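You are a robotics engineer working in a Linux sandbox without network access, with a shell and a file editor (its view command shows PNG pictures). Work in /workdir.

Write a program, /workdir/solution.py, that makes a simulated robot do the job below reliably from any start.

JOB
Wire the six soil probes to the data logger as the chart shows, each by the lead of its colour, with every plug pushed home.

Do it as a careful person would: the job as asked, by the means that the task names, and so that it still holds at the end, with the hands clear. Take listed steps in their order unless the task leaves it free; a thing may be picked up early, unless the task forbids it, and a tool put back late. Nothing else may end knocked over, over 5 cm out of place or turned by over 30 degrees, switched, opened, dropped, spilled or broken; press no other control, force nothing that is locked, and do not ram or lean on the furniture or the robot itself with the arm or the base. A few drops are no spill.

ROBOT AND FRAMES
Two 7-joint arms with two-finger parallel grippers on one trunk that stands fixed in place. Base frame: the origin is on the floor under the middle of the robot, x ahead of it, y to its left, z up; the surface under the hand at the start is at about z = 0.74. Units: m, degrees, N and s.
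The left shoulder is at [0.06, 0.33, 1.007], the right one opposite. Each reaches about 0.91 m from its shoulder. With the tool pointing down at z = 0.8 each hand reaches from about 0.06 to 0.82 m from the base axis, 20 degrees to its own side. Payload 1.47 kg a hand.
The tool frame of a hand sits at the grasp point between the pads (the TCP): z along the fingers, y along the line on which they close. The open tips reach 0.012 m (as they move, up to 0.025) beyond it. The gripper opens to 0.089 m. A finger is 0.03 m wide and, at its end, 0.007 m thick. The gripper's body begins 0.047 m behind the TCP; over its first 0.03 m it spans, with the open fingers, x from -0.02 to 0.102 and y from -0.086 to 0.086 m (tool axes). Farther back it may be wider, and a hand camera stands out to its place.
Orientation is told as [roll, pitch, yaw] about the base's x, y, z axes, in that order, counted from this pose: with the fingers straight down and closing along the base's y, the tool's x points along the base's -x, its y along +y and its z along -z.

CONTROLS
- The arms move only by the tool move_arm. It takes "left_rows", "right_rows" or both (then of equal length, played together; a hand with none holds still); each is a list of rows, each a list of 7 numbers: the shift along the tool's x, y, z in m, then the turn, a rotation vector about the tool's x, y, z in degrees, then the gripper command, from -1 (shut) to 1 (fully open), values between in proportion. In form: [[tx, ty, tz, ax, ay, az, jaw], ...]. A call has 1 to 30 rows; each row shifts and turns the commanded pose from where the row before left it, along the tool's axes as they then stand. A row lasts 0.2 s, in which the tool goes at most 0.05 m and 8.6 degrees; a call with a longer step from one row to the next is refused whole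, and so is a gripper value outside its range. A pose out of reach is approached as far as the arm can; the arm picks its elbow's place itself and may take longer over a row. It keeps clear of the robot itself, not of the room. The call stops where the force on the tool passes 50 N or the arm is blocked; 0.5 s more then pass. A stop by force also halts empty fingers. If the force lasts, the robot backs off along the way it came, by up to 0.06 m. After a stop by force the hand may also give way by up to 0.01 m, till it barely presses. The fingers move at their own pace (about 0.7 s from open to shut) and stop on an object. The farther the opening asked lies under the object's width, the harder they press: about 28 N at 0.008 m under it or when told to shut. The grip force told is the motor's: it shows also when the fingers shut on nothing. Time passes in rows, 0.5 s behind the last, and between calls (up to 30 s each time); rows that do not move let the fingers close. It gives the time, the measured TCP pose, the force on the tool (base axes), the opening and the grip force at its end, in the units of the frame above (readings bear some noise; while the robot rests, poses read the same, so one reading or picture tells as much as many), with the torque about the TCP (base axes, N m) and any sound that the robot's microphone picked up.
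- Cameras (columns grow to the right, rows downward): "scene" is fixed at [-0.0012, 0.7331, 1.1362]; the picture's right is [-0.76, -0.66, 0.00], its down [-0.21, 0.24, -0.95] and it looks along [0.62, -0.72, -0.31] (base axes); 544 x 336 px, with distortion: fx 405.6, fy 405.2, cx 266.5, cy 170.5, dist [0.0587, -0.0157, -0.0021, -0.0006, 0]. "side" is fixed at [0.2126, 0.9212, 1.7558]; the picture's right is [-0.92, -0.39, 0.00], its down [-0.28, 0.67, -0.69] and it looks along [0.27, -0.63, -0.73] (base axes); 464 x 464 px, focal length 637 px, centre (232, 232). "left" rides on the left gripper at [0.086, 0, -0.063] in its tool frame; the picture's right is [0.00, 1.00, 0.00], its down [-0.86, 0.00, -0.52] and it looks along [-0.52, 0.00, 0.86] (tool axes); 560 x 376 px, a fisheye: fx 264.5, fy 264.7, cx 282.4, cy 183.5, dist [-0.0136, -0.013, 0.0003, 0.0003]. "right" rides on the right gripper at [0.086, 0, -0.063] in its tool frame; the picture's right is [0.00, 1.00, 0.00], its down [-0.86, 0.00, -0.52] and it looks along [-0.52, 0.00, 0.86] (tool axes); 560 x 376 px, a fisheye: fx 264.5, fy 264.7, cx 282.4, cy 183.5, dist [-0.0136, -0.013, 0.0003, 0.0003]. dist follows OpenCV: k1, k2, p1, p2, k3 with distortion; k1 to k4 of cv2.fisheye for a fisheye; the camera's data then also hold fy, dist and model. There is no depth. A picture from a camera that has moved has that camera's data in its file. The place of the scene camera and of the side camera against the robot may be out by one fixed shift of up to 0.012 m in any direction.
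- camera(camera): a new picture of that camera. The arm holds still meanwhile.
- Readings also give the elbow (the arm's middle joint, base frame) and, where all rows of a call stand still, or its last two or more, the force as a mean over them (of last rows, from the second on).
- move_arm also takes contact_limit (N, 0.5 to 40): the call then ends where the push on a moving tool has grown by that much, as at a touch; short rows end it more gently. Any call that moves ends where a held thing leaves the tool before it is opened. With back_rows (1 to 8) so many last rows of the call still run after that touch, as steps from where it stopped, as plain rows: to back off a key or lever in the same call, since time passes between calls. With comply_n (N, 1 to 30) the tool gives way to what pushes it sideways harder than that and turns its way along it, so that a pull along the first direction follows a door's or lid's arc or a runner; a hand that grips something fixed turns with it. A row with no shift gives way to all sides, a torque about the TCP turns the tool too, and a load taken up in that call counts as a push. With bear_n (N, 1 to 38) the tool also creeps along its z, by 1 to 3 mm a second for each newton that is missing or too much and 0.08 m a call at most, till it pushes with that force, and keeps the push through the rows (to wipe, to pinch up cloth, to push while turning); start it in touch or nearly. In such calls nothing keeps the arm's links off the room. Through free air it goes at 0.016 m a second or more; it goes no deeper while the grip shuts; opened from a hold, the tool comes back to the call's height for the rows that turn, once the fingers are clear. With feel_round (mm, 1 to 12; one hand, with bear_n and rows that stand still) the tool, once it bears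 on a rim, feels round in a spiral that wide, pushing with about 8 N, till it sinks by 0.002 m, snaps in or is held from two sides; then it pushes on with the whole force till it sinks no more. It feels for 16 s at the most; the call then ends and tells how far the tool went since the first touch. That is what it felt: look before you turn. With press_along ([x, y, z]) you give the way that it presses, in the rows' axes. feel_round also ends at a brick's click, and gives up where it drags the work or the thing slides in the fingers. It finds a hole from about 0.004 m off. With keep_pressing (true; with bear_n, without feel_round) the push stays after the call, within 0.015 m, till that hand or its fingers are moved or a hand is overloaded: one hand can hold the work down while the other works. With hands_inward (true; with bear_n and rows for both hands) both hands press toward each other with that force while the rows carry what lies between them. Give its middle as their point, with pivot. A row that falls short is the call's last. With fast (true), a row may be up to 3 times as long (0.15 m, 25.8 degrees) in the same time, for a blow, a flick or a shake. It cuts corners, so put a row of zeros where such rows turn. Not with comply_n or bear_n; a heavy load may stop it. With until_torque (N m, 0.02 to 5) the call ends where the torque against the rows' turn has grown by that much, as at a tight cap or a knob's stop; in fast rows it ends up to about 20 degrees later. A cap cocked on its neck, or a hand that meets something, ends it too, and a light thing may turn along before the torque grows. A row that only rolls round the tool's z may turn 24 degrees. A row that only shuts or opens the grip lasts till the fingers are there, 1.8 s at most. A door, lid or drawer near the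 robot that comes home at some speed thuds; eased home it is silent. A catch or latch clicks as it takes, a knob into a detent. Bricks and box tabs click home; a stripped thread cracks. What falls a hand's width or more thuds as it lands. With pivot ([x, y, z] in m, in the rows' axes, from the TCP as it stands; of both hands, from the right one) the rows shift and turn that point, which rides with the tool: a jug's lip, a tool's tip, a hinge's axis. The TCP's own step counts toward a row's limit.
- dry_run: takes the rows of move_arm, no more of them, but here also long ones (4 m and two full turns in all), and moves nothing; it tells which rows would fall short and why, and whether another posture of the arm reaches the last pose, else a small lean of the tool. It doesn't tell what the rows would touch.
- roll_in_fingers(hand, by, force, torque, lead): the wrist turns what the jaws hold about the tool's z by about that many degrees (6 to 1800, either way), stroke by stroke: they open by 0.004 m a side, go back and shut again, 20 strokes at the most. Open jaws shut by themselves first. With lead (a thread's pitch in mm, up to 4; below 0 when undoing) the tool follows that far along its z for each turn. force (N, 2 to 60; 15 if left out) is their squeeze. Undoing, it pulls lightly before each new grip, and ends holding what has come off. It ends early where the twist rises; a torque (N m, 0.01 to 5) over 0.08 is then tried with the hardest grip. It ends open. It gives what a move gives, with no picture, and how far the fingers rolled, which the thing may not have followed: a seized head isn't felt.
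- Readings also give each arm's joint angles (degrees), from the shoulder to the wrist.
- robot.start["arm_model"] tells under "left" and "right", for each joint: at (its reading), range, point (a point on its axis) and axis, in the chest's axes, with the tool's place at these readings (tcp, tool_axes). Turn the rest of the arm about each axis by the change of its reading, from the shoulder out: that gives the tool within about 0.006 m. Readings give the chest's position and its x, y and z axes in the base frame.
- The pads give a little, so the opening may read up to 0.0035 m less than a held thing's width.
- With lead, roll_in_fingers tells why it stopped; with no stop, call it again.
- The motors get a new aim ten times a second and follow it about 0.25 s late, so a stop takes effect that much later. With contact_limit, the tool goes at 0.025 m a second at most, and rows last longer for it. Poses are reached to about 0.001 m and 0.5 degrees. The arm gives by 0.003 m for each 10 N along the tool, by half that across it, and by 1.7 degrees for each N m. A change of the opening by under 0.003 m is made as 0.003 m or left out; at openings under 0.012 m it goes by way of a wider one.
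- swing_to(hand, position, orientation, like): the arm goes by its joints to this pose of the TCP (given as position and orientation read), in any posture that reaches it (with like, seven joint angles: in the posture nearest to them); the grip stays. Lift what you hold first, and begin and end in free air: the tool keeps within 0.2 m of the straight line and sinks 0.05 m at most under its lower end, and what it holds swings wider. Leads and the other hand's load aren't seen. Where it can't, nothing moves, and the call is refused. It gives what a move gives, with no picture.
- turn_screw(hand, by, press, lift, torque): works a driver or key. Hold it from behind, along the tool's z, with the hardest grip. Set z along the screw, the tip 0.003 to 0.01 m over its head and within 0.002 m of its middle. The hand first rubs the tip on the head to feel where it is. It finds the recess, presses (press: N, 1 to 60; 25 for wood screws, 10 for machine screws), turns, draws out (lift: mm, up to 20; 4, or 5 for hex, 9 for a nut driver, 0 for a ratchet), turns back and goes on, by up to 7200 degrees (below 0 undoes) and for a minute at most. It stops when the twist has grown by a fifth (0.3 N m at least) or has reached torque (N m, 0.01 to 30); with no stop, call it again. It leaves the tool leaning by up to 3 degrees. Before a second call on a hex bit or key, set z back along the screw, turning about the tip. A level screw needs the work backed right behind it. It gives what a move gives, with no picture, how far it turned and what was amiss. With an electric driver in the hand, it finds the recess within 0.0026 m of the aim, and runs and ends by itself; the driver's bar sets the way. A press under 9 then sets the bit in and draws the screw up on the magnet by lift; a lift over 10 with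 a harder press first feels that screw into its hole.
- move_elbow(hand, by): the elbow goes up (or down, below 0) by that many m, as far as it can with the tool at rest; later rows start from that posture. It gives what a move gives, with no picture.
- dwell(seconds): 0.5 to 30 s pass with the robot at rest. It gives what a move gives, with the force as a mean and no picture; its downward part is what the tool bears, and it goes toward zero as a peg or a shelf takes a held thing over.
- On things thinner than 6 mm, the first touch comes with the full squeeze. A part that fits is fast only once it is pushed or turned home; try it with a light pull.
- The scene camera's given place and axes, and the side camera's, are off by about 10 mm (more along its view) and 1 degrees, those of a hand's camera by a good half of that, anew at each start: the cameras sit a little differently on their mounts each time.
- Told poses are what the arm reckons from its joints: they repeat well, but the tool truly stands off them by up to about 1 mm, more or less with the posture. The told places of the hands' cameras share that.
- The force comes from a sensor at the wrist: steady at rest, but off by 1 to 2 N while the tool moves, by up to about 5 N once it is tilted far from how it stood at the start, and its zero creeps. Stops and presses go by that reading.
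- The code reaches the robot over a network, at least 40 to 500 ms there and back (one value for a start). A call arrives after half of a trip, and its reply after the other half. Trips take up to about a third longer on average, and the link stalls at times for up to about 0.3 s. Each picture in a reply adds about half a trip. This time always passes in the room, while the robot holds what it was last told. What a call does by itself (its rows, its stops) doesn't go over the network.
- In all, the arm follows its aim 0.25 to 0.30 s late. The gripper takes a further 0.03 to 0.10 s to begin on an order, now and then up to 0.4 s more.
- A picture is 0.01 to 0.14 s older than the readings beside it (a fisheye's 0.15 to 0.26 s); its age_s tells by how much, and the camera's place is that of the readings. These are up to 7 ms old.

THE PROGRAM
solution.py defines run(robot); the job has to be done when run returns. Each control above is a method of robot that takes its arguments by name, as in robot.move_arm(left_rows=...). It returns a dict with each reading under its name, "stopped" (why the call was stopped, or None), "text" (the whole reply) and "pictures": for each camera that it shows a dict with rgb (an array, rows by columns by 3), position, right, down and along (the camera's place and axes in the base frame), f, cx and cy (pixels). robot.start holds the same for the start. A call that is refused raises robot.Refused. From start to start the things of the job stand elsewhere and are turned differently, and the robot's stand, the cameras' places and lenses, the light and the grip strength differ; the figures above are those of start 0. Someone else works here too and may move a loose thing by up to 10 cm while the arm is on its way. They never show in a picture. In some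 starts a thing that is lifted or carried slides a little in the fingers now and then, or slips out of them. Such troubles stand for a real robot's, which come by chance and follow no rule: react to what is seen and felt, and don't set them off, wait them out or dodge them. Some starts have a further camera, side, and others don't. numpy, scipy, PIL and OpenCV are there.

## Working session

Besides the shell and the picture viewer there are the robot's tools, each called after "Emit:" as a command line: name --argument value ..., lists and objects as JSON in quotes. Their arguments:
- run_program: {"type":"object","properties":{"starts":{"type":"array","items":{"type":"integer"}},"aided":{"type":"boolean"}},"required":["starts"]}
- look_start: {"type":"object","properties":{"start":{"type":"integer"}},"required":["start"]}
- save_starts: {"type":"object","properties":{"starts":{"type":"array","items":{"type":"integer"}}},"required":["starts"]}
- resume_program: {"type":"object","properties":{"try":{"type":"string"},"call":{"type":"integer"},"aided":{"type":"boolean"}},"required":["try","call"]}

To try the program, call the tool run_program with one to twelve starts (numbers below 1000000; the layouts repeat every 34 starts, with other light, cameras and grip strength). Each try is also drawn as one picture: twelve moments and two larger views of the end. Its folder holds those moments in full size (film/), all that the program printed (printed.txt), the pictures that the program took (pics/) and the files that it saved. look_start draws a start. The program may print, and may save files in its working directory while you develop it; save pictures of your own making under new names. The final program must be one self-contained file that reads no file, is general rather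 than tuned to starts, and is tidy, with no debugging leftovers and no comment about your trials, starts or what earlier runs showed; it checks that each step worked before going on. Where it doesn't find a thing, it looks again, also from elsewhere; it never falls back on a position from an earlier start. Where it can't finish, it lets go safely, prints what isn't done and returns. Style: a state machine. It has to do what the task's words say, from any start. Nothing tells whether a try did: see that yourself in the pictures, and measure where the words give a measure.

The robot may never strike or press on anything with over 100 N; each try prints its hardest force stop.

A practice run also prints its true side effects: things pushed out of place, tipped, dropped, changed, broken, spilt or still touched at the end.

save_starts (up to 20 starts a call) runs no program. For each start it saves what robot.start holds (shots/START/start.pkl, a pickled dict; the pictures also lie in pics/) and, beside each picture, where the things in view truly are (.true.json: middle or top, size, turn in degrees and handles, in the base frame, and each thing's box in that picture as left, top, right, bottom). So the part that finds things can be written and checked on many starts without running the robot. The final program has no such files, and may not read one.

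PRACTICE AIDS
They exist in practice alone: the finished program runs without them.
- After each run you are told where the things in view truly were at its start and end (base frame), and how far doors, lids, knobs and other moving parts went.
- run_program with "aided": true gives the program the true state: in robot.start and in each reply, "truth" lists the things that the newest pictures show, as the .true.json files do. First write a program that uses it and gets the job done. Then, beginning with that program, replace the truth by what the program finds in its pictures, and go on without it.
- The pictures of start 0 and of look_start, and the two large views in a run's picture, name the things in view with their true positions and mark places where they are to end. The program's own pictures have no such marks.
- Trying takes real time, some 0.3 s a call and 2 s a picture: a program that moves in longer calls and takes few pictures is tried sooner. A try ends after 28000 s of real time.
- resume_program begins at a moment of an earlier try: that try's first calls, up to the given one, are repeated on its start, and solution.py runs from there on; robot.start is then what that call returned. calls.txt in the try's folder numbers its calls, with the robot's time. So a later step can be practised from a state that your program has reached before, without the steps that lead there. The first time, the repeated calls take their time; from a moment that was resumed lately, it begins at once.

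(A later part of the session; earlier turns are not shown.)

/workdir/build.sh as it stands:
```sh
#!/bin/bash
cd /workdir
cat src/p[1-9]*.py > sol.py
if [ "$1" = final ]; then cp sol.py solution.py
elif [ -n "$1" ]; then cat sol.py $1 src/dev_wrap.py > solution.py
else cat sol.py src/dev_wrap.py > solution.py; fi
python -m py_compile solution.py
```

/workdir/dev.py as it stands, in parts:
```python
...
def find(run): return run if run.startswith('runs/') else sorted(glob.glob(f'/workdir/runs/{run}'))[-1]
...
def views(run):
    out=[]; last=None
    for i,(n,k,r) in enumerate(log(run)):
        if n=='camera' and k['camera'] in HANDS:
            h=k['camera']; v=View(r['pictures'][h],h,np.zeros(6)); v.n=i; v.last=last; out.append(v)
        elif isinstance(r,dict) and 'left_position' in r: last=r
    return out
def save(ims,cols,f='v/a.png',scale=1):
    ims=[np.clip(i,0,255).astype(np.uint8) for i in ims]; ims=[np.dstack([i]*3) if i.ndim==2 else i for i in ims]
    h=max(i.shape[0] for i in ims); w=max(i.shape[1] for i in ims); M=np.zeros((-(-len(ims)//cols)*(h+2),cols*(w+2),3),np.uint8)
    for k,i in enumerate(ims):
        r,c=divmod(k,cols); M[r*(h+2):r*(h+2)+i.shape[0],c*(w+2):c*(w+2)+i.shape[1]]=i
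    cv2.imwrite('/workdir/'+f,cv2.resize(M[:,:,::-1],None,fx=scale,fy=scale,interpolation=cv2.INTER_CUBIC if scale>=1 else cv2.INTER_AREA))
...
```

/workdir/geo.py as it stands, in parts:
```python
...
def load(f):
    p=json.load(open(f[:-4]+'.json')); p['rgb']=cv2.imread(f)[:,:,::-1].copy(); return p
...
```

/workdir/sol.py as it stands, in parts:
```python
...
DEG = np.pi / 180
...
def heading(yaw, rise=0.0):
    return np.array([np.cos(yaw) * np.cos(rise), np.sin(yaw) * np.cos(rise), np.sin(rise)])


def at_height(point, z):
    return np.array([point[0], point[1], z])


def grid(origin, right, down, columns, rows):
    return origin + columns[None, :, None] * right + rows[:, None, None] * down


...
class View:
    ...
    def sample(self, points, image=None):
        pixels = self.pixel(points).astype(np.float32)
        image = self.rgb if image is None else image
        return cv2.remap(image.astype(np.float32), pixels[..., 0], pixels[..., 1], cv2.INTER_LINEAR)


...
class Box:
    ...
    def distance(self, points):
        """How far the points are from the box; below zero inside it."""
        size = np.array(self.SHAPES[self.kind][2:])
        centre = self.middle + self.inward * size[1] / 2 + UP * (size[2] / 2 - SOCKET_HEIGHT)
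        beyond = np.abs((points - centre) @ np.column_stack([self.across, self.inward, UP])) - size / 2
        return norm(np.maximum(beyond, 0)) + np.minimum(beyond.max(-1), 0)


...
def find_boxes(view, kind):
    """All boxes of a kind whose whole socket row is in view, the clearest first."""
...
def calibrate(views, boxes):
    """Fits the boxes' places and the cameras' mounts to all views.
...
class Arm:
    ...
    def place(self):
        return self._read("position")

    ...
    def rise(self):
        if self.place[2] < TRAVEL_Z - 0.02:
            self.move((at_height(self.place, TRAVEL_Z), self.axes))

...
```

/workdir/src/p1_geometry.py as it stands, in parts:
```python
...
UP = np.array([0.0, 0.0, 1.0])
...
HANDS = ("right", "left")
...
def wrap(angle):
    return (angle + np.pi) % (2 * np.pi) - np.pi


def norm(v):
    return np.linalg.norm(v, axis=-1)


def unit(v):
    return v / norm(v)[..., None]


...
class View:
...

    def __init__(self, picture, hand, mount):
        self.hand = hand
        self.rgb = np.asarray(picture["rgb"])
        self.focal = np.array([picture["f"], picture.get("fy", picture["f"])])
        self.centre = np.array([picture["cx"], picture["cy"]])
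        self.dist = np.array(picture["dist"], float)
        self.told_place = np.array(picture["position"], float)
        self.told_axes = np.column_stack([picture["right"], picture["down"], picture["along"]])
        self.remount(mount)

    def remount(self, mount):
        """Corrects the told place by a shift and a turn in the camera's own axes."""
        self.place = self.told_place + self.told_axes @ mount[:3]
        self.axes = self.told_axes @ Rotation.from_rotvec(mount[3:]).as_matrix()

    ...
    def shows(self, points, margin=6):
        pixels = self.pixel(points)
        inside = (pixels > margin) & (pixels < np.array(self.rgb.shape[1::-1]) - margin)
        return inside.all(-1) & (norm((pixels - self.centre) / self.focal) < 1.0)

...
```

Emit:
run_program --starts '[29,36,25]'

```text
start 29: the program ran to its end; ended at 51 s after 31 calls; force stops 0; side effects: none; picture: runs/014_start29/film.png
truly, at the start (base frame, m): probe lead middle [0.387, 0.315, 0.744]; probe plug middle [0.321, 0.168, 0.746], turned 4.0 degrees; probe plug middle [0.361, 0.156, 0.746], turned 19.0 degrees; probe lead middle [0.466, 0.474, 0.743]; probe plug middle [0.433, 0.317, 0.747], turned -45.0 degrees; probe plug middle [0.471, 0.314, 0.746], turned 132.0 degrees; probe lead middle [0.38, 0.313, 0.744]; probe plug middle [0.433, 0.164, 0.746], turned -158.0 degrees; probe plug middle [0.469, 0.177, 0.746], turned -158.0 degrees; probe lead middle [0.377, -0.094, 0.743]; probe plug middle [0.337, 0.068, 0.746], turned -172.0 degrees; probe plug middle [0.375, 0.06, 0.746], turned 6.0 degrees; probe lead middle [0.446, -0.118, 0.742]; probe plug middle [0.419, 0.041, 0.746], turned 127.0 degrees; probe plug middle [0.456, 0.043, 0.746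], turned 25.0 degrees; probe lead middle [0.52, -0.099, 0.742]
truly, at the end (base frame, m): probe lead middle [0.387, 0.315, 0.744]; probe plug middle [0.321, 0.168, 0.746], turned 4.0 degrees; probe plug middle [0.361, 0.156, 0.746], turned 19.0 degrees; probe lead middle [0.466, 0.474, 0.743]; probe plug middle [0.433, 0.317, 0.747], turned -45.0 degrees; probe plug middle [0.471, 0.314, 0.746], turned 132.0 degrees; probe lead middle [0.38, 0.313, 0.744]; probe plug middle [0.433, 0.164, 0.746], turned -158.0 degrees; probe plug middle [0.469, 0.177, 0.746], turned -158.0 degrees; probe lead middle [0.377, -0.094, 0.743]; probe plug middle [0.337, 0.068, 0.746], turned -172.0 degrees; probe plug middle [0.375, 0.06, 0.746], turned 6.0 degrees; probe lead middle [0.446, -0.118, 0.742]; probe plug middle [0.419, 0.041, 0.746], turned 127.0 degrees; probe plug middle [0.456, 0.043, 0.746], turned 25.0 degrees; probe lead middle [0.52, -0.099, 0.742]
 32 calls 29 s

start 36: the program ran to its end; ended at 56 s after 31 calls; force stops 0; side effects: none; picture: runs/014_start36/film.png
truly, at the start (base frame, m): probe lead middle [0.486, 0.359, 0.744]; probe plug middle [0.382, 0.238, 0.746], turned 153.0 degrees; probe plug middle [0.417, 0.213, 0.747], turned 171.0 degrees; probe lead middle [0.459, 0.228, 0.742]; probe plug middle [0.431, 0.065, 0.746], turned 30.0 degrees; probe plug middle [0.469, 0.072, 0.746], turned 18.0 degrees; probe lead middle [0.551, 0.283, 0.745]; probe plug middle [0.547, 0.123, 0.746], turned -1.0 degrees; probe plug middle [0.58, 0.128, 0.746], turned 7.0 degrees; probe lead middle [0.357, -0.219, 0.742]; probe plug middle [0.375, -0.059, 0.746], turned -13.0 degrees; probe plug middle [0.412, -0.068, 0.746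], turned -13.0 degrees; probe lead middle [0.481, -0.295, 0.742]; probe plug middle [0.482, -0.134, 0.746], turned 3.0 degrees; probe plug middle [0.52, -0.139, 0.746], turned 150.0 degrees; probe lead middle [0.554, -0.21, 0.742]
truly, at the end (base frame, m): probe lead middle [0.486, 0.359, 0.744]; probe plug middle [0.382, 0.238, 0.746], turned 153.0 degrees; probe plug middle [0.417, 0.213, 0.747], turned 171.0 degrees; probe lead middle [0.459, 0.228, 0.742]; probe plug middle [0.431, 0.065, 0.746], turned 30.0 degrees; probe plug middle [0.469, 0.072, 0.746], turned 18.0 degrees; probe lead middle [0.551, 0.283, 0.745]; probe plug middle [0.547, 0.123, 0.746], turned -1.0 degrees; probe plug middle [0.58, 0.128, 0.746], turned 7.0 degrees; probe lead middle [0.357, -0.219, 0.742]; probe plug middle [0.375, -0.059, 0.746], turned -13.0 degrees; probe plug middle [0.412, -0.068, 0.746], turned -13.0 degrees; probe lead middle [0.481, -0.295, 0.742]; probe plug middle [0.482, -0.134, 0.746], turned 3.0 degrees; probe plug middle [0.52, -0.139, 0.746], turned 150.0 degrees; probe lead middle [0.554, -0.21, 0.742]
 32 calls 30 s

start 25: the program ran to its end; ended at 52 s after 31 calls; force stops 0; side effects: none; picture: runs/014_start25/film.png
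truly, at the start (base frame, m): probe lead middle [0.442, 0.325, 0.743]; probe plug middle [0.404, 0.168, 0.746], turned 170.0 degrees; probe plug middle [0.441, 0.166, 0.746], turned -179.0 degrees; probe lead middle [0.45, 0.186, 0.742]; probe plug middle [0.441, 0.026, 0.746], turned 106.0 degrees; probe plug middle [0.479, 0.028, 0.746], turned 39.0 degrees; probe lead middle [0.565, 0.286, 0.742]; probe plug middle [0.56, 0.127, 0.746], turned 170.0 degrees; probe plug middle [0.598, 0.127, 0.746], turned 10.0 degrees; probe lead middle [0.435, -0.29, 0.743]; probe plug middle [0.389, -0.132, 0.746], turned -171.0 degrees; probe plug middle [0.431, -0.133, 0.746], turned 7.0 degrees; probe lead middle [0.585, -0.154, 0.744]; probe plug middle [0.565, 0.003, 0.746], turned 4.0 degrees; probe plug middle [0.603, 0.004, 0.746], turned 178.0 degrees; probe lead middle [0.543, -0.245, 0.742]
truly, at the end (base frame, m): probe lead middle [0.442, 0.325, 0.743]; probe plug middle [0.404, 0.168, 0.746], turned 170.0 degrees; probe plug middle [0.441, 0.166, 0.746], turned -179.0 degrees; probe lead middle [0.45, 0.186, 0.742]; probe plug middle [0.441, 0.026, 0.746], turned 106.0 degrees; probe plug middle [0.479, 0.028, 0.746], turned 39.0 degrees; probe lead middle [0.565, 0.286, 0.742]; probe plug middle [0.56, 0.127, 0.746], turned 170.0 degrees; probe plug middle [0.598, 0.127, 0.746], turned 10.0 degrees; probe lead middle [0.435, -0.29, 0.743]; probe plug middle [0.389, -0.132, 0.746], turned -171.0 degrees; probe plug middle [0.431, -0.133, 0.746], turned 7.0 degrees; probe lead middle [0.585, -0.154, 0.744]; probe plug middle [0.565, 0.003, 0.746], turned 4.0 degrees; probe plug middle [0.603, 0.004, 0.746], turned 178.0 degrees; probe lead middle [0.543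, -0.245, 0.742]
 32 calls 29 s
```

```bash
cd /workdir && grep -v camera runs/014_start29/out.txt | cut -c1-150 | head -20; grep -h swivel runs/014_start36/out.txt runs/014_start25/out.txt | head -20
```

```text
  #1 move_ l 5 [0.3298, 0.4204, 1.0195] [-0.3, 0.3, 40.1] q [47, -60, -42, 139, -35, 93, -119] F [-0.1, 0.1, 0.2] gap 0.0887 t 1.7 
  #2 swing r 0 [0.4796, -0.08, 0.9799] [-0.1, -0.1, -15.0] q [107, 18, -83, 110, 19, 68, -148] F [-0.4, 0.2, -0.2] gap 0.0887 t 4.4 
  #3 move_ r 11 [0.4505, 0.0401, 1.0008] [0.2, -44.7, -0.2] q [143, 42, -98, 130, 15, 26, -137] F [-0.4, 0.1, 0.2] gap 0.0887 t 7.3 
  #5 move_ r 7 [0.3875, 0.1438, 0.9493] [0.0, -45.3, 0.2] q [138, 48, -82, 119, 11, 31, -120] F [-0.1, -0.4, 0.1] gap 0.0887 t 10.2 
  swivel -48.405020714015905 [-0.069, -0.1421, 1.1981]
  #7 move_ r 10 [0.3974, 0.1244, 0.9203] [-0.1, -20.2, -24.9] q [117, 42, -71, 102, 23, 59, -113] F [0.0, 0.2, 0.1] gap 0.0887 t 13.2 
  swivel -40.84781685999627 [0.011, -0.1221, 1.2138]
  #9 move_ r 8 [0.4274, 0.0236, 0.9198] [0.1, 0.2, -10.2] q [105, 24, -69, 111, 26, 62, -144] F [-0.2, 0.0, -0.2] gap 0.0887 t 15.8 
  swivel -24.19676684351946 [0.0711, -0.1842, 1.2659]
  #11 move_ r 7 [0.3974, 0.0135, 0.9399] [0.1, 20.3, -19.8] q [92, 23, -63, 105, 36, 81, -142] F [0.1, 0.1, -0.1] gap 0.0887 t 18.2 
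  swivel -21.73929693233576 [0.1019, -0.1931, 1.2679]
  #13 move_ r 10 [0.3981, 0.1144, 0.9188] [-0.1, -0.1, -50.2] q [106, 38, -67, 98, 37, 70, -101] F [0.0, 0.1, 0.2] gap 0.0887 t 21.2 
  swivel -36.347917427685076 [0.054, -0.1289, 1.226]
  #15 move_ r 9 [0.3676, 0.1133, 0.9401] [0.0, 9.9, -84.9] q [120, 33, -80, 109, 46, 65, -72] F [-0.2, 0.2, -0.2] gap 0.0887 t 24.0 
  swivel -35.521279848012966 [0.02, -0.1581, 1.2459]
  #17 swing r 0 [0.48, -0.0798, 0.9802] [-0.1, 0.0, 60.0] q [106, 43, -96, 108, 43, 81, 119] F [-0.1, 0.1, -0.1] gap 0.0887 t 28.9 
  #18 move_ r 6 [0.3297, -0.2564, 0.97] [0.2, -0.2, 25.1] q [130, 63, -134, 147, 41, 88, 129] F [-0.4, 0.2, 0.3] gap 0.0887 t 30.8 
  swivel -62.08183513097853 [-0.071, -0.118, 1.1699]
  #19 swing l 0 [0.4798, 0.0812, 0.9797] [-0.1, 0.0, 14.9] q [32, 3, -2, 111, 0, 66, -135] F [0.2, 0.2, 0.2] gap 0.0887 t 33.8 
  #20 move_ l 11 [0.3875, 0.1432, 0.9503] [0.0, -44.7, 0.4] q [19, -38, 17, 166, -48, 19, -102] F [-0.1, 0.2, 0.6] gap 0.0887 t 37.6 
  swivel -46.08441052061757 [-0.0599, -0.152, 1.213]
  swivel -39.82239827369416 [0.018, -0.135, 1.227]
  swivel -24.549784358567457 [0.0891, -0.1901, 1.268]
  swivel -23.332199438873513 [0.1231, -0.198, 1.266]
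  swivel -36.00186452892765 [0.0678, -0.14, 1.2361]
  swivel -34.69199718213356 [0.0341, -0.1658, 1.254]
  swivel -54.439519020224886 [-0.0331, -0.1141, 1.189]
  swivel -4.621571884008489 [0.028, 0.3291, 1.3029]
  swivel -0.9466087093501782 [0.0799, 0.3079, 1.3031]
  swivel 0.10057486629439998 [0.0992, 0.3171, 1.302]
  swivel -0.3872070144824943 [0.1278, 0.3119, 1.2961]
  swivel -0.01543403022975736 [0.1051, 0.3029, 1.2999]
  swivel -0.6523565616518862 [0.064, 0.3241, 1.305]
  swivel -45.84968980333525 [-0.0501, -0.1489, 1.216]
  swivel -36.907942558154296 [0.031, -0.147, 1.24]
  swivel -24.008746048866076 [0.1049, -0.1969, 1.2702]
  swivel -24.18787365561861 [0.1451, -0.2029, 1.2619]
  swivel -32.33161966329515 [0.0839, -0.157, 1.2481]
  swivel -31.809400567573174 [0.0519, -0.177, 1.2619]
  swivel -48.774294420975636 [-0.0059, -0.1179, 1.2051]
```

```bash
cd /workdir && cat > t11.py <<'E'
from dev import *
import sys
def survey(run):
    V=views(run); lg=find_boxes(V[0],'logger')[0]; P=find_boxes(V[0],'planter')+find_boxes(V[1],'planter')
    boxes=[[b for b in P if b.middle[1]>lg.middle[1]][0],lg,[b for b in P if b.middle[1]<lg.middle[1]][0]]
    boxes,mounts,miss=calibrate(V,boxes); return V,boxes,mounts,miss
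if __name__=='__main__':
  ims=[]
  for run in ('014_start36','014_start25','014_start29','013_start32','013_start33'):
    t=time.time(); V,boxes,mounts,miss=survey(run); m=np.concatenate(miss)
    print(run,round(time.time()-t,1),len(m),np.percentile(m,[50,90,100]).round(2),[len(k) for k in miss]); print('  ',[np.r_[b.middle,b.yaw/DEG].round(4).tolist() for b in boxes]); print('  ',mounts['right']*1000,mounts['left']*1000)
    pickle.dump((boxes,mounts),open(find(run)+'/cal.pkl','wb'))
    L=boxes[1].middle
    if len(ims)<6:
      for v in (V[4],V[10]): ims.append(v.sample(grid(at_height(L,.7465),heading(-np.pi/2),-heading(0),np.arange(-.4,.4,.001),np.arange(-.03,.33,.001))))
  save(ims,2)
E
python t11.py
```

```text
014_start36 2.2 111 [0.18 0.34 0.67] [11, 12, 9, 8, 7, 9, 5, 11, 10, 7, 7, 9, 6]
   [[0.6319, 0.324, 0.7846, 0.8884], [0.6173, 0.0545, 0.7849, -3.9274], [0.6606, -0.2148, 0.7848, -0.5877]]
   [ -9.8932   1.2231  -2.8972  -0.014    0.468  -10.0869] [ 1.1598  0.9365 -0.0939  6.7757 -4.3756 -3.4092]
014_start25 2.1 119 [0.18 0.4  0.9 ] [12, 12, 9, 8, 8, 9, 8, 12, 9, 8, 8, 8, 8]
   [[0.6045, 0.2676, 0.7843, 7.624], [0.6485, 0.0069, 0.7842, -1.7889], [0.625, -0.2633, 0.7838, -11.1547]]
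   [-4.9217 -0.0909  0.9412  1.4643  0.4886  5.9039] [ 1.4338  3.629   6.6745 -1.4667 -3.821  -1.1451]
014_start29 2.3 110 [0.14 0.28 0.58] [10, 11, 10, 8, 8, 8, 6, 11, 9, 8, 7, 8, 6]
   [[0.6119, 0.4315, 0.7839, 0.1393], [0.5781, 0.1539, 0.7846, -1.3916], [0.5741, -0.1115, 0.7851, -9.9181]]
   [  4.992    1.8032   2.4237 -12.3566   4.4492   6.2952] [  6.2703  -2.9834 -13.447    4.6185  -2.9447  -2.439 ]
013_start32 2.3 120 [0.23 0.49 1.39] [10, 12, 10, 9, 7, 10, 6, 12, 10, 9, 8, 9, 8]
   [[0.604, 0.216, 0.783, 7.5085], [0.6252, -0.0545, 0.7831, -9.0313], [0.6339, -0.3344, 0.7828, -0.2118]]
   [-0.429  -6.7495  0.3067  5.577   5.6977 -3.138 ] [-1.5457 -2.7328  8.3142  3.4728 -6.076   6.0268]
013_start33 2.6 116 [0.16 0.29 0.89] [10, 12, 9, 8, 7, 9, 6, 12, 10, 8, 9, 9, 7]
   [[0.6202, 0.4113, 0.7842, 5.0977], [0.615, 0.1501, 0.7841, -1.9391], [0.6096, -0.1268, 0.7837, 4.5473]]
   [ 2.4691  6.442  -3.249   5.9738  1.2929 -0.8338] [ 0.0383 -2.2188 -3.3293 -3.0776  2.4017 -2.7651]
```

View /workdir/v/a.png

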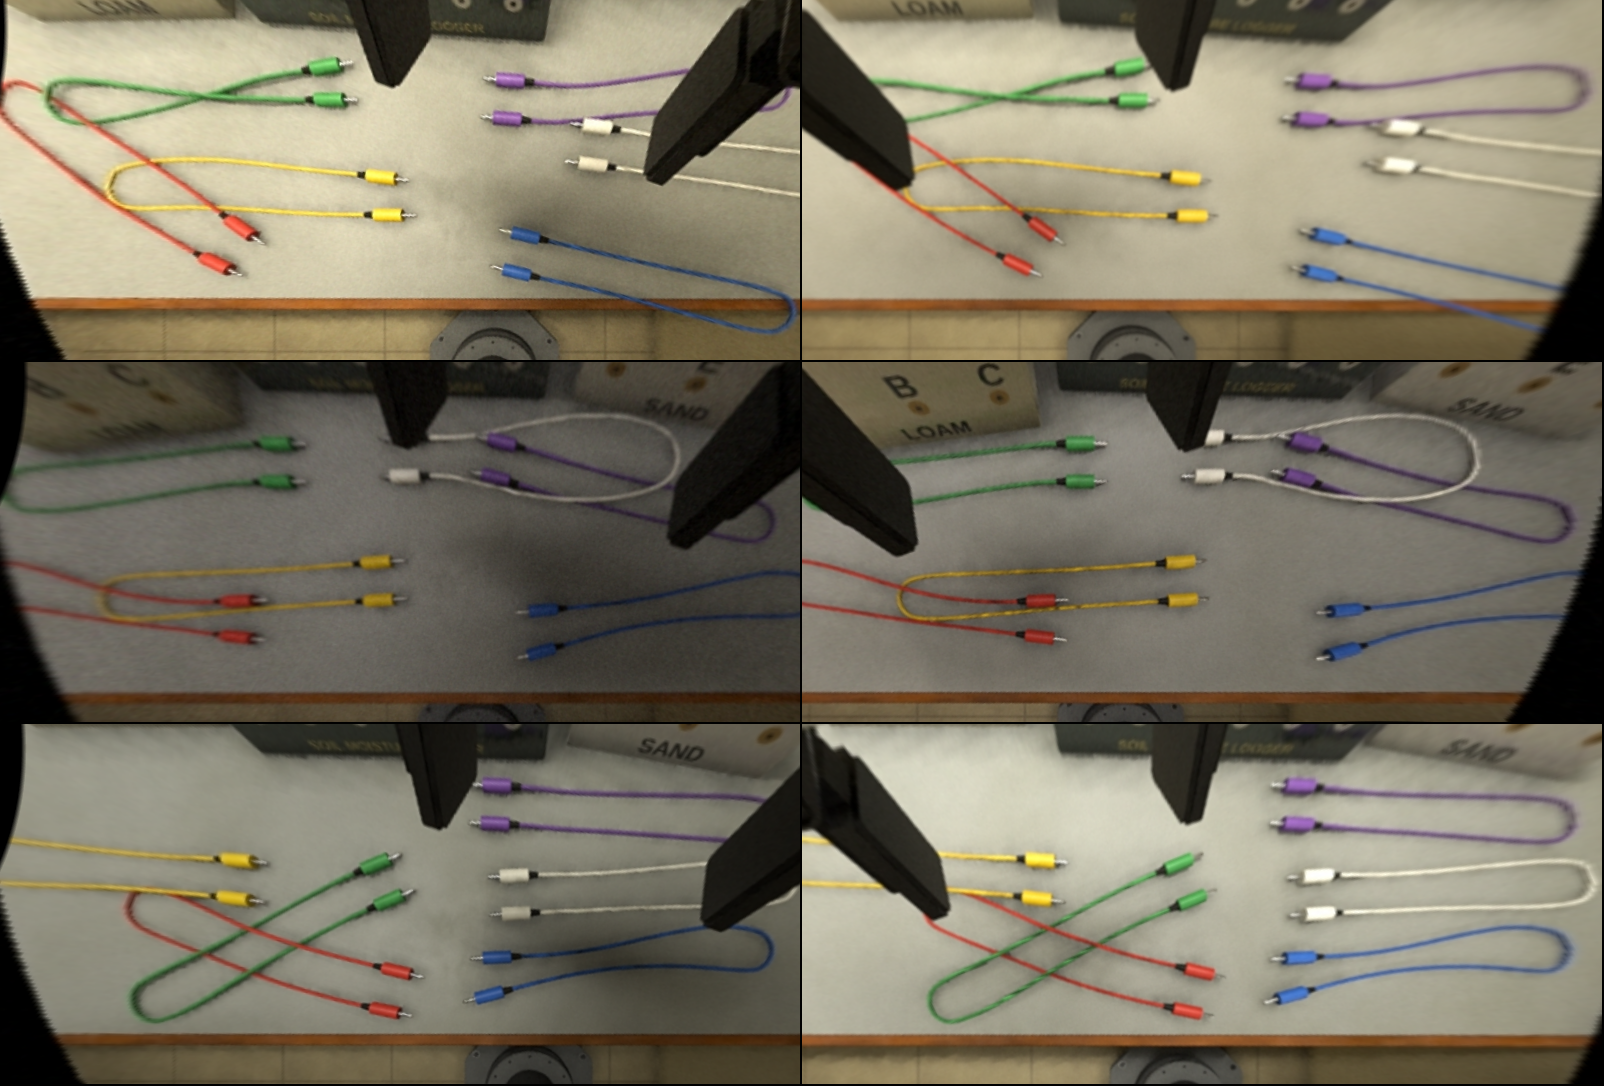

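```bash
cd /workdir && cat > src/p4_plugs.py <<'E'
# ---------------------------------------------------------------- the plugs

BARREL_RADIUS = 0.0065
BARREL_HALF = 0.015
BOOT_LENGTH = 0.010
PIN_LENGTH = 0.012
HUES = {  # log(red / green) and log(blue / green), counted from the grey of the table
    "red": (0.86, -0.07), "yellow": (0.10, -0.82), "green": (-0.57, -0.46),
    "blue": (-0.45, 0.57), "purple": (0.45, 0.75), "white": (0.0, 0.0),
}


@dataclass
class Plug:
    """The middle of a plug's barrel and the way that its pin points."""
    colour: str
    middle: np.ndarray
    yaw: float
    rise: float = 0.0
    score: float = 0.0

    @property
    def axis(self):
        return heading(self.yaw, self.rise)

    @property
    def tip(self):
        return self.middle + self.axis * (BARREL_HALF + PIN_LENGTH)

    def moved(self, change):
        """Shifted forward, to the left and up, then turned by a yaw and a rise."""
        shift = np.column_stack([heading(self.yaw), heading(self.yaw + np.pi / 2), UP]) @ change[:3]
        return replace(self, middle=self.middle + shift, yaw=wrap(self.yaw + change[3]), rise=self.rise + change[4])

    def outline(self, eye, rays, blur):
        """How far each ray meets the plug's colour (barrel and cable), and how far its black boot."""
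        slope = rays @ self.axis
        steep = np.sqrt(1 - slope ** 2)
        offset = self.middle - eye
        nearest = (slope * (rays @ offset) - offset @ self.axis) / steep ** 2
        miss = np.abs(np.cross(rays, self.axis) @ offset) / steep

        def meets(start, end, radius):
            inside = np.sqrt(np.maximum(radius ** 2 - miss ** 2, 0)) * np.abs(slope)
            return (expit((radius - miss) / blur) * expit(((nearest - start) * steep + inside) / blur)
                    * expit(((end - nearest) * steep + inside) / blur))

        back = -BARREL_HALF - BOOT_LENGTH
        barrel = meets(-BARREL_HALF, BARREL_HALF, BARREL_RADIUS)
        boot = meets(back, -BARREL_HALF, np.interp(nearest, [back, -BARREL_HALF], [0.003, 0.0042]))
        cable = meets(back - 0.02, back, 0.002)
        from_behind = slope > 0
        boot = boot * (1 - np.where(from_behind, cable, barrel))
        return np.maximum(barrel, cable) * (1 - boot), boot


def disc(diameter, step):
    size = 2 * round(diameter / step / 2) + 1
    return cv2.getStructuringElement(cv2.MORPH_ELLIPSE, (size, size))


def ramp(values, low, high):
    return np.clip((values - low) / (high - low), 0, 1).astype(np.float32)


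def colour_maps(view, points, step):
    """For a level grid of points: how far each shows each lead's colour, and the black of a boot."""
    log = (np.log(view.sample(points) + 6) - view.grey).astype(np.float32)
    red, blue = log[..., 0] - log[..., 1], log[..., 2] - log[..., 1]
    maps = {}
    for colour, (hue_red, hue_blue) in HUES.items():
        strength = hue_red ** 2 + hue_blue ** 2
        if strength:
            along, aside = red * hue_red + blue * hue_blue, red * hue_blue - blue * hue_red
            maps[colour] = ramp((along - np.abs(aside)) / strength, 0.1, 0.7)
    light = cv2.morphologyEx(log.mean(2), cv2.MORPH_TOPHAT, disc(0.021, step))
    maps["white"] = ramp(light, 0.06, 0.3) * ramp(np.hypot(red, blue), 0.35, 0.2)
    dark = cv2.morphologyEx(log.max(2), cv2.MORPH_BLACKHAT, disc(0.017, step))
    maps["black"] = ramp(dark, 0.3, 1.1) * ramp(np.hypot(red, blue), 0.9, 0.4)
    return maps


def plug_patterns(yaw, step):
    """Weights that sum up how well the colour and the black round a place fit a plug with this yaw."""
    half = round(0.042 / step)
    y, x = np.mgrid[-half:half + 1, -half:half + 1] * step
    along, aside = x * np.cos(yaw) + y * np.sin(yaw), np.abs(y * np.cos(yaw) - x * np.sin(yaw))

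    def part(start, end, inner, outer):
        area = (along > start) & (along < end) & (aside >= inner) & (aside < outer)
        return (area / area.sum()).astype(np.float32)

    colour = (0.7 * part(-0.013, 0.013, 0, 0.0055) + 0.15 * part(-0.04, -0.029, 0, 0.0025)
              - 0.35 * part(-0.013, 0.013, 0.009, 0.013) - 0.25 * part(0.019, 0.025, 0, 0.007)
              - 0.25 * part(-0.026, -0.019, 0, 0.007))
    return colour, 0.35 * part(-0.024, -0.017, 0, 0.003) - 0.2 * part(-0.013, 0.024, 0, 0.003)


def find_plugs(view, points, step, visible, colours):
    """Plugs that lie within a level grid of points whose columns follow x and whose rows follow y."""
    maps = colour_maps(view, points, step)
    yaws = np.arange(0, 2 * np.pi, 10 * DEG)
    patterns = [plug_patterns(yaw, step) for yaw in yaws]
    boots = [cv2.filter2D(maps["black"] * visible, -1, boot) for _, boot in patterns]
    plugs = []
    for colour in colours:
        scores = np.array([cv2.filter2D(maps[colour] * visible, -1, pattern[0]) for pattern in patterns]) + boots
        best = scores.max(0)
        for i, j in zip(*np.nonzero((best > 0.45) & (best == maximum_filter(best, round(0.02 / step))))):
            plugs.append(Plug(colour, points[i, j], wrap(yaws[scores[:, i, j].argmax()]), score=best[i, j]))
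    return sorted(plugs, key=lambda plug: -plug.score)


def fit_plug(views, plug, leeway):
    """Fits the plug's outline to the views. `leeway` is how far off it may be, as in Plug.moved.

    The score of the result is the share of the expected colour and black that the views show.
    """
    step, patches = 0.0006, []
    for view in views:
        points = grid(plug.middle, plug.axis, heading(plug.yaw + np.pi / 2),
                      np.arange(-0.05, 0.04, step), np.arange(-0.025, 0.025, step))
        maps, window = colour_maps(view, points, step), np.s_[21:-9, 20:-20]
        blur = 0.6 * norm(plug.middle - view.place) / view.focal[0]
        patches.append((view.place, unit(points[window] - view.place), blur,
                        np.array([maps[plug.colour][window], maps["black"][window]])))

    def compare(change):
        return [(np.array(plug.moved(change).outline(*sight)), seen) for *sight, seen in patches]

    def residuals(change):
        return np.r_[np.concatenate([(drawn - seen).ravel() for drawn, seen in compare(change)]), 2 * change / leeway]

    change = least_squares(residuals, np.zeros(5), x_scale=[0.001] * 3 + [0.05] * 2, ftol=1e-4, max_nfev=25).x
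    shares = [(drawn * seen).sum((1, 2)) / (drawn ** 2).sum((1, 2)) for drawn, seen in compare(change)]
    return replace(plug.moved(change), score=float(np.min(np.array(shares) @ [0.7, 0.3])))


E
python - <<'E'
import re
s=open('/workdir/src/p1_geometry.py').read()
s=s.replace("def __init__(self, picture, hand, mount):\n        self.hand = hand\n","def __init__(self, picture, hand, mount, grey=None):\n        self.hand, self.grey = hand, grey\n")
open('/workdir/src/p1_geometry.py','w').write(s)
E
./build.sh x_survey.py
python -c "
import json; d=json.load(open('shots/25/pics/000_right.true.json')); print(str(d)[:500])"
cat > t12.py <<'E'
from dev import *
import sys
def truth(st):
    T={}
    for f in glob.glob(f'shots/{st}/pics/*.true.json'):
        d=json.load(open(f)); d=d if isinstance(d,list) else list(d.values())[0]
        for t in d:
            if 'plug' in str(t.get('name',t.get('what'))): T[tuple(t['middle'])]=1
    return np.array(list(T))
def visible(v,P,boxes):
    ok=v.shows(P)
    for b in boxes:
        for t in np.arange(0,0.15,0.02): ok&=b.distance(P+(v.place-P)*t/(v.place[2]-P[...,2:]))>0.004
    return ok
def setup(run):
    V=views(run); boxes,mounts=pickle.load(open(find(run)+'/cal.pkl','rb')); L=boxes[1].middle
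    P=grid(at_height(L,L[2]-.045+.0065),heading(0),heading(np.pi/2),np.arange(-.31,.06,.0015),np.arange(-.42,.42,.0015))
    for v in V: v.remount(mounts[v.hand]); v.vis=visible(v,P,boxes)&(unit(v.place-P)[...,2]>0.55)
    for h in HANDS:
        g=np.median(np.vstack([np.log(v.sample(P)[v.vis]+6) for v in V if v.hand==h]),0)
        for v in V:
            if v.hand==h: v.grey=g
    return V,boxes,P
if __name__=='__main__':
  ims=[]
  for run in ('014_start36','014_start25','014_start29','013_start32','013_start33'):
    V,boxes,P=setup(run); T=truth(run.split('start')[1]); print(run,V[0].grey,V[-1].grey)
    for k in (4,6,10,12):
        v=V[k]; t=time.time(); pl=find_plugs(v,P,.0015,v.vis,HUES); t1=time.time()-t
        pf=[fit_plug([v],p,np.array([.01,.01,.0005,.3,.02])) for p in pl]
        s=''
        for p,f in zip(pl,pf):
            d=T-(f.middle+f.axis*.001); e=d[norm(d).argmin()]
            s+=f' {p.colour[0]}{p.score*100:.0f}/{f.score*100:.0f}'+(f'({e@f.axis*1000:.1f})' if norm(e)<.006 else '(-)')
        print(' ',k,f'{t1:.1f} {time.time()-t:.1f}',s)
        if k==4:
            m=colour_maps(v,P,.0015); ims.append(np.dstack([m['white'],m['black'],sum(m[c] for c in HUES if c!='white')])*255*v.vis[...,None])
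  save(ims,5,scale=1.3)
E
python t12.py
```

```text
{'time_s': 0.0, 'things': [{'name': 'probe lead', 'centre': [0.442, 0.325, 0.743], 'corners': [[0.478, 0.442, 0.742], [0.448, 0.445, 0.742], [0.407, 0.191, 0.746], [0.44, 0.19, 0.746]], 'top_z': 0.746, 'box': [474, 95, 544, 148]}, {'name': 'probe plug', 'centre': [0.404, 0.168, 0.746], 'size': [0.013, 0.013, 0.052], 'yaw': 170.0, 'tilt': 90, 'foot_top_z': [0.74, 0.753], 'box': [459, 86, 482, 101]}, {'name': 'probe plug', 'centre': [0.441, 0.166, 0.746], 'size': [0.013, 0.013, 0.052], 'yaw': -179Traceback (most recent call last):
  File "/workdir/t12.py", line 27, in <module>
    V,boxes,P=setup(run); T=truth(run.split('start')[1]); print(run,V[0].grey,V[-1].grey)
                            ~~~~~^^^^^^^^^^^^^^^^^^^^^^^
  File "/workdir/t12.py", line 7, in truth
    for t in d:
             ^
TypeError: 'float' object is not iterable
```

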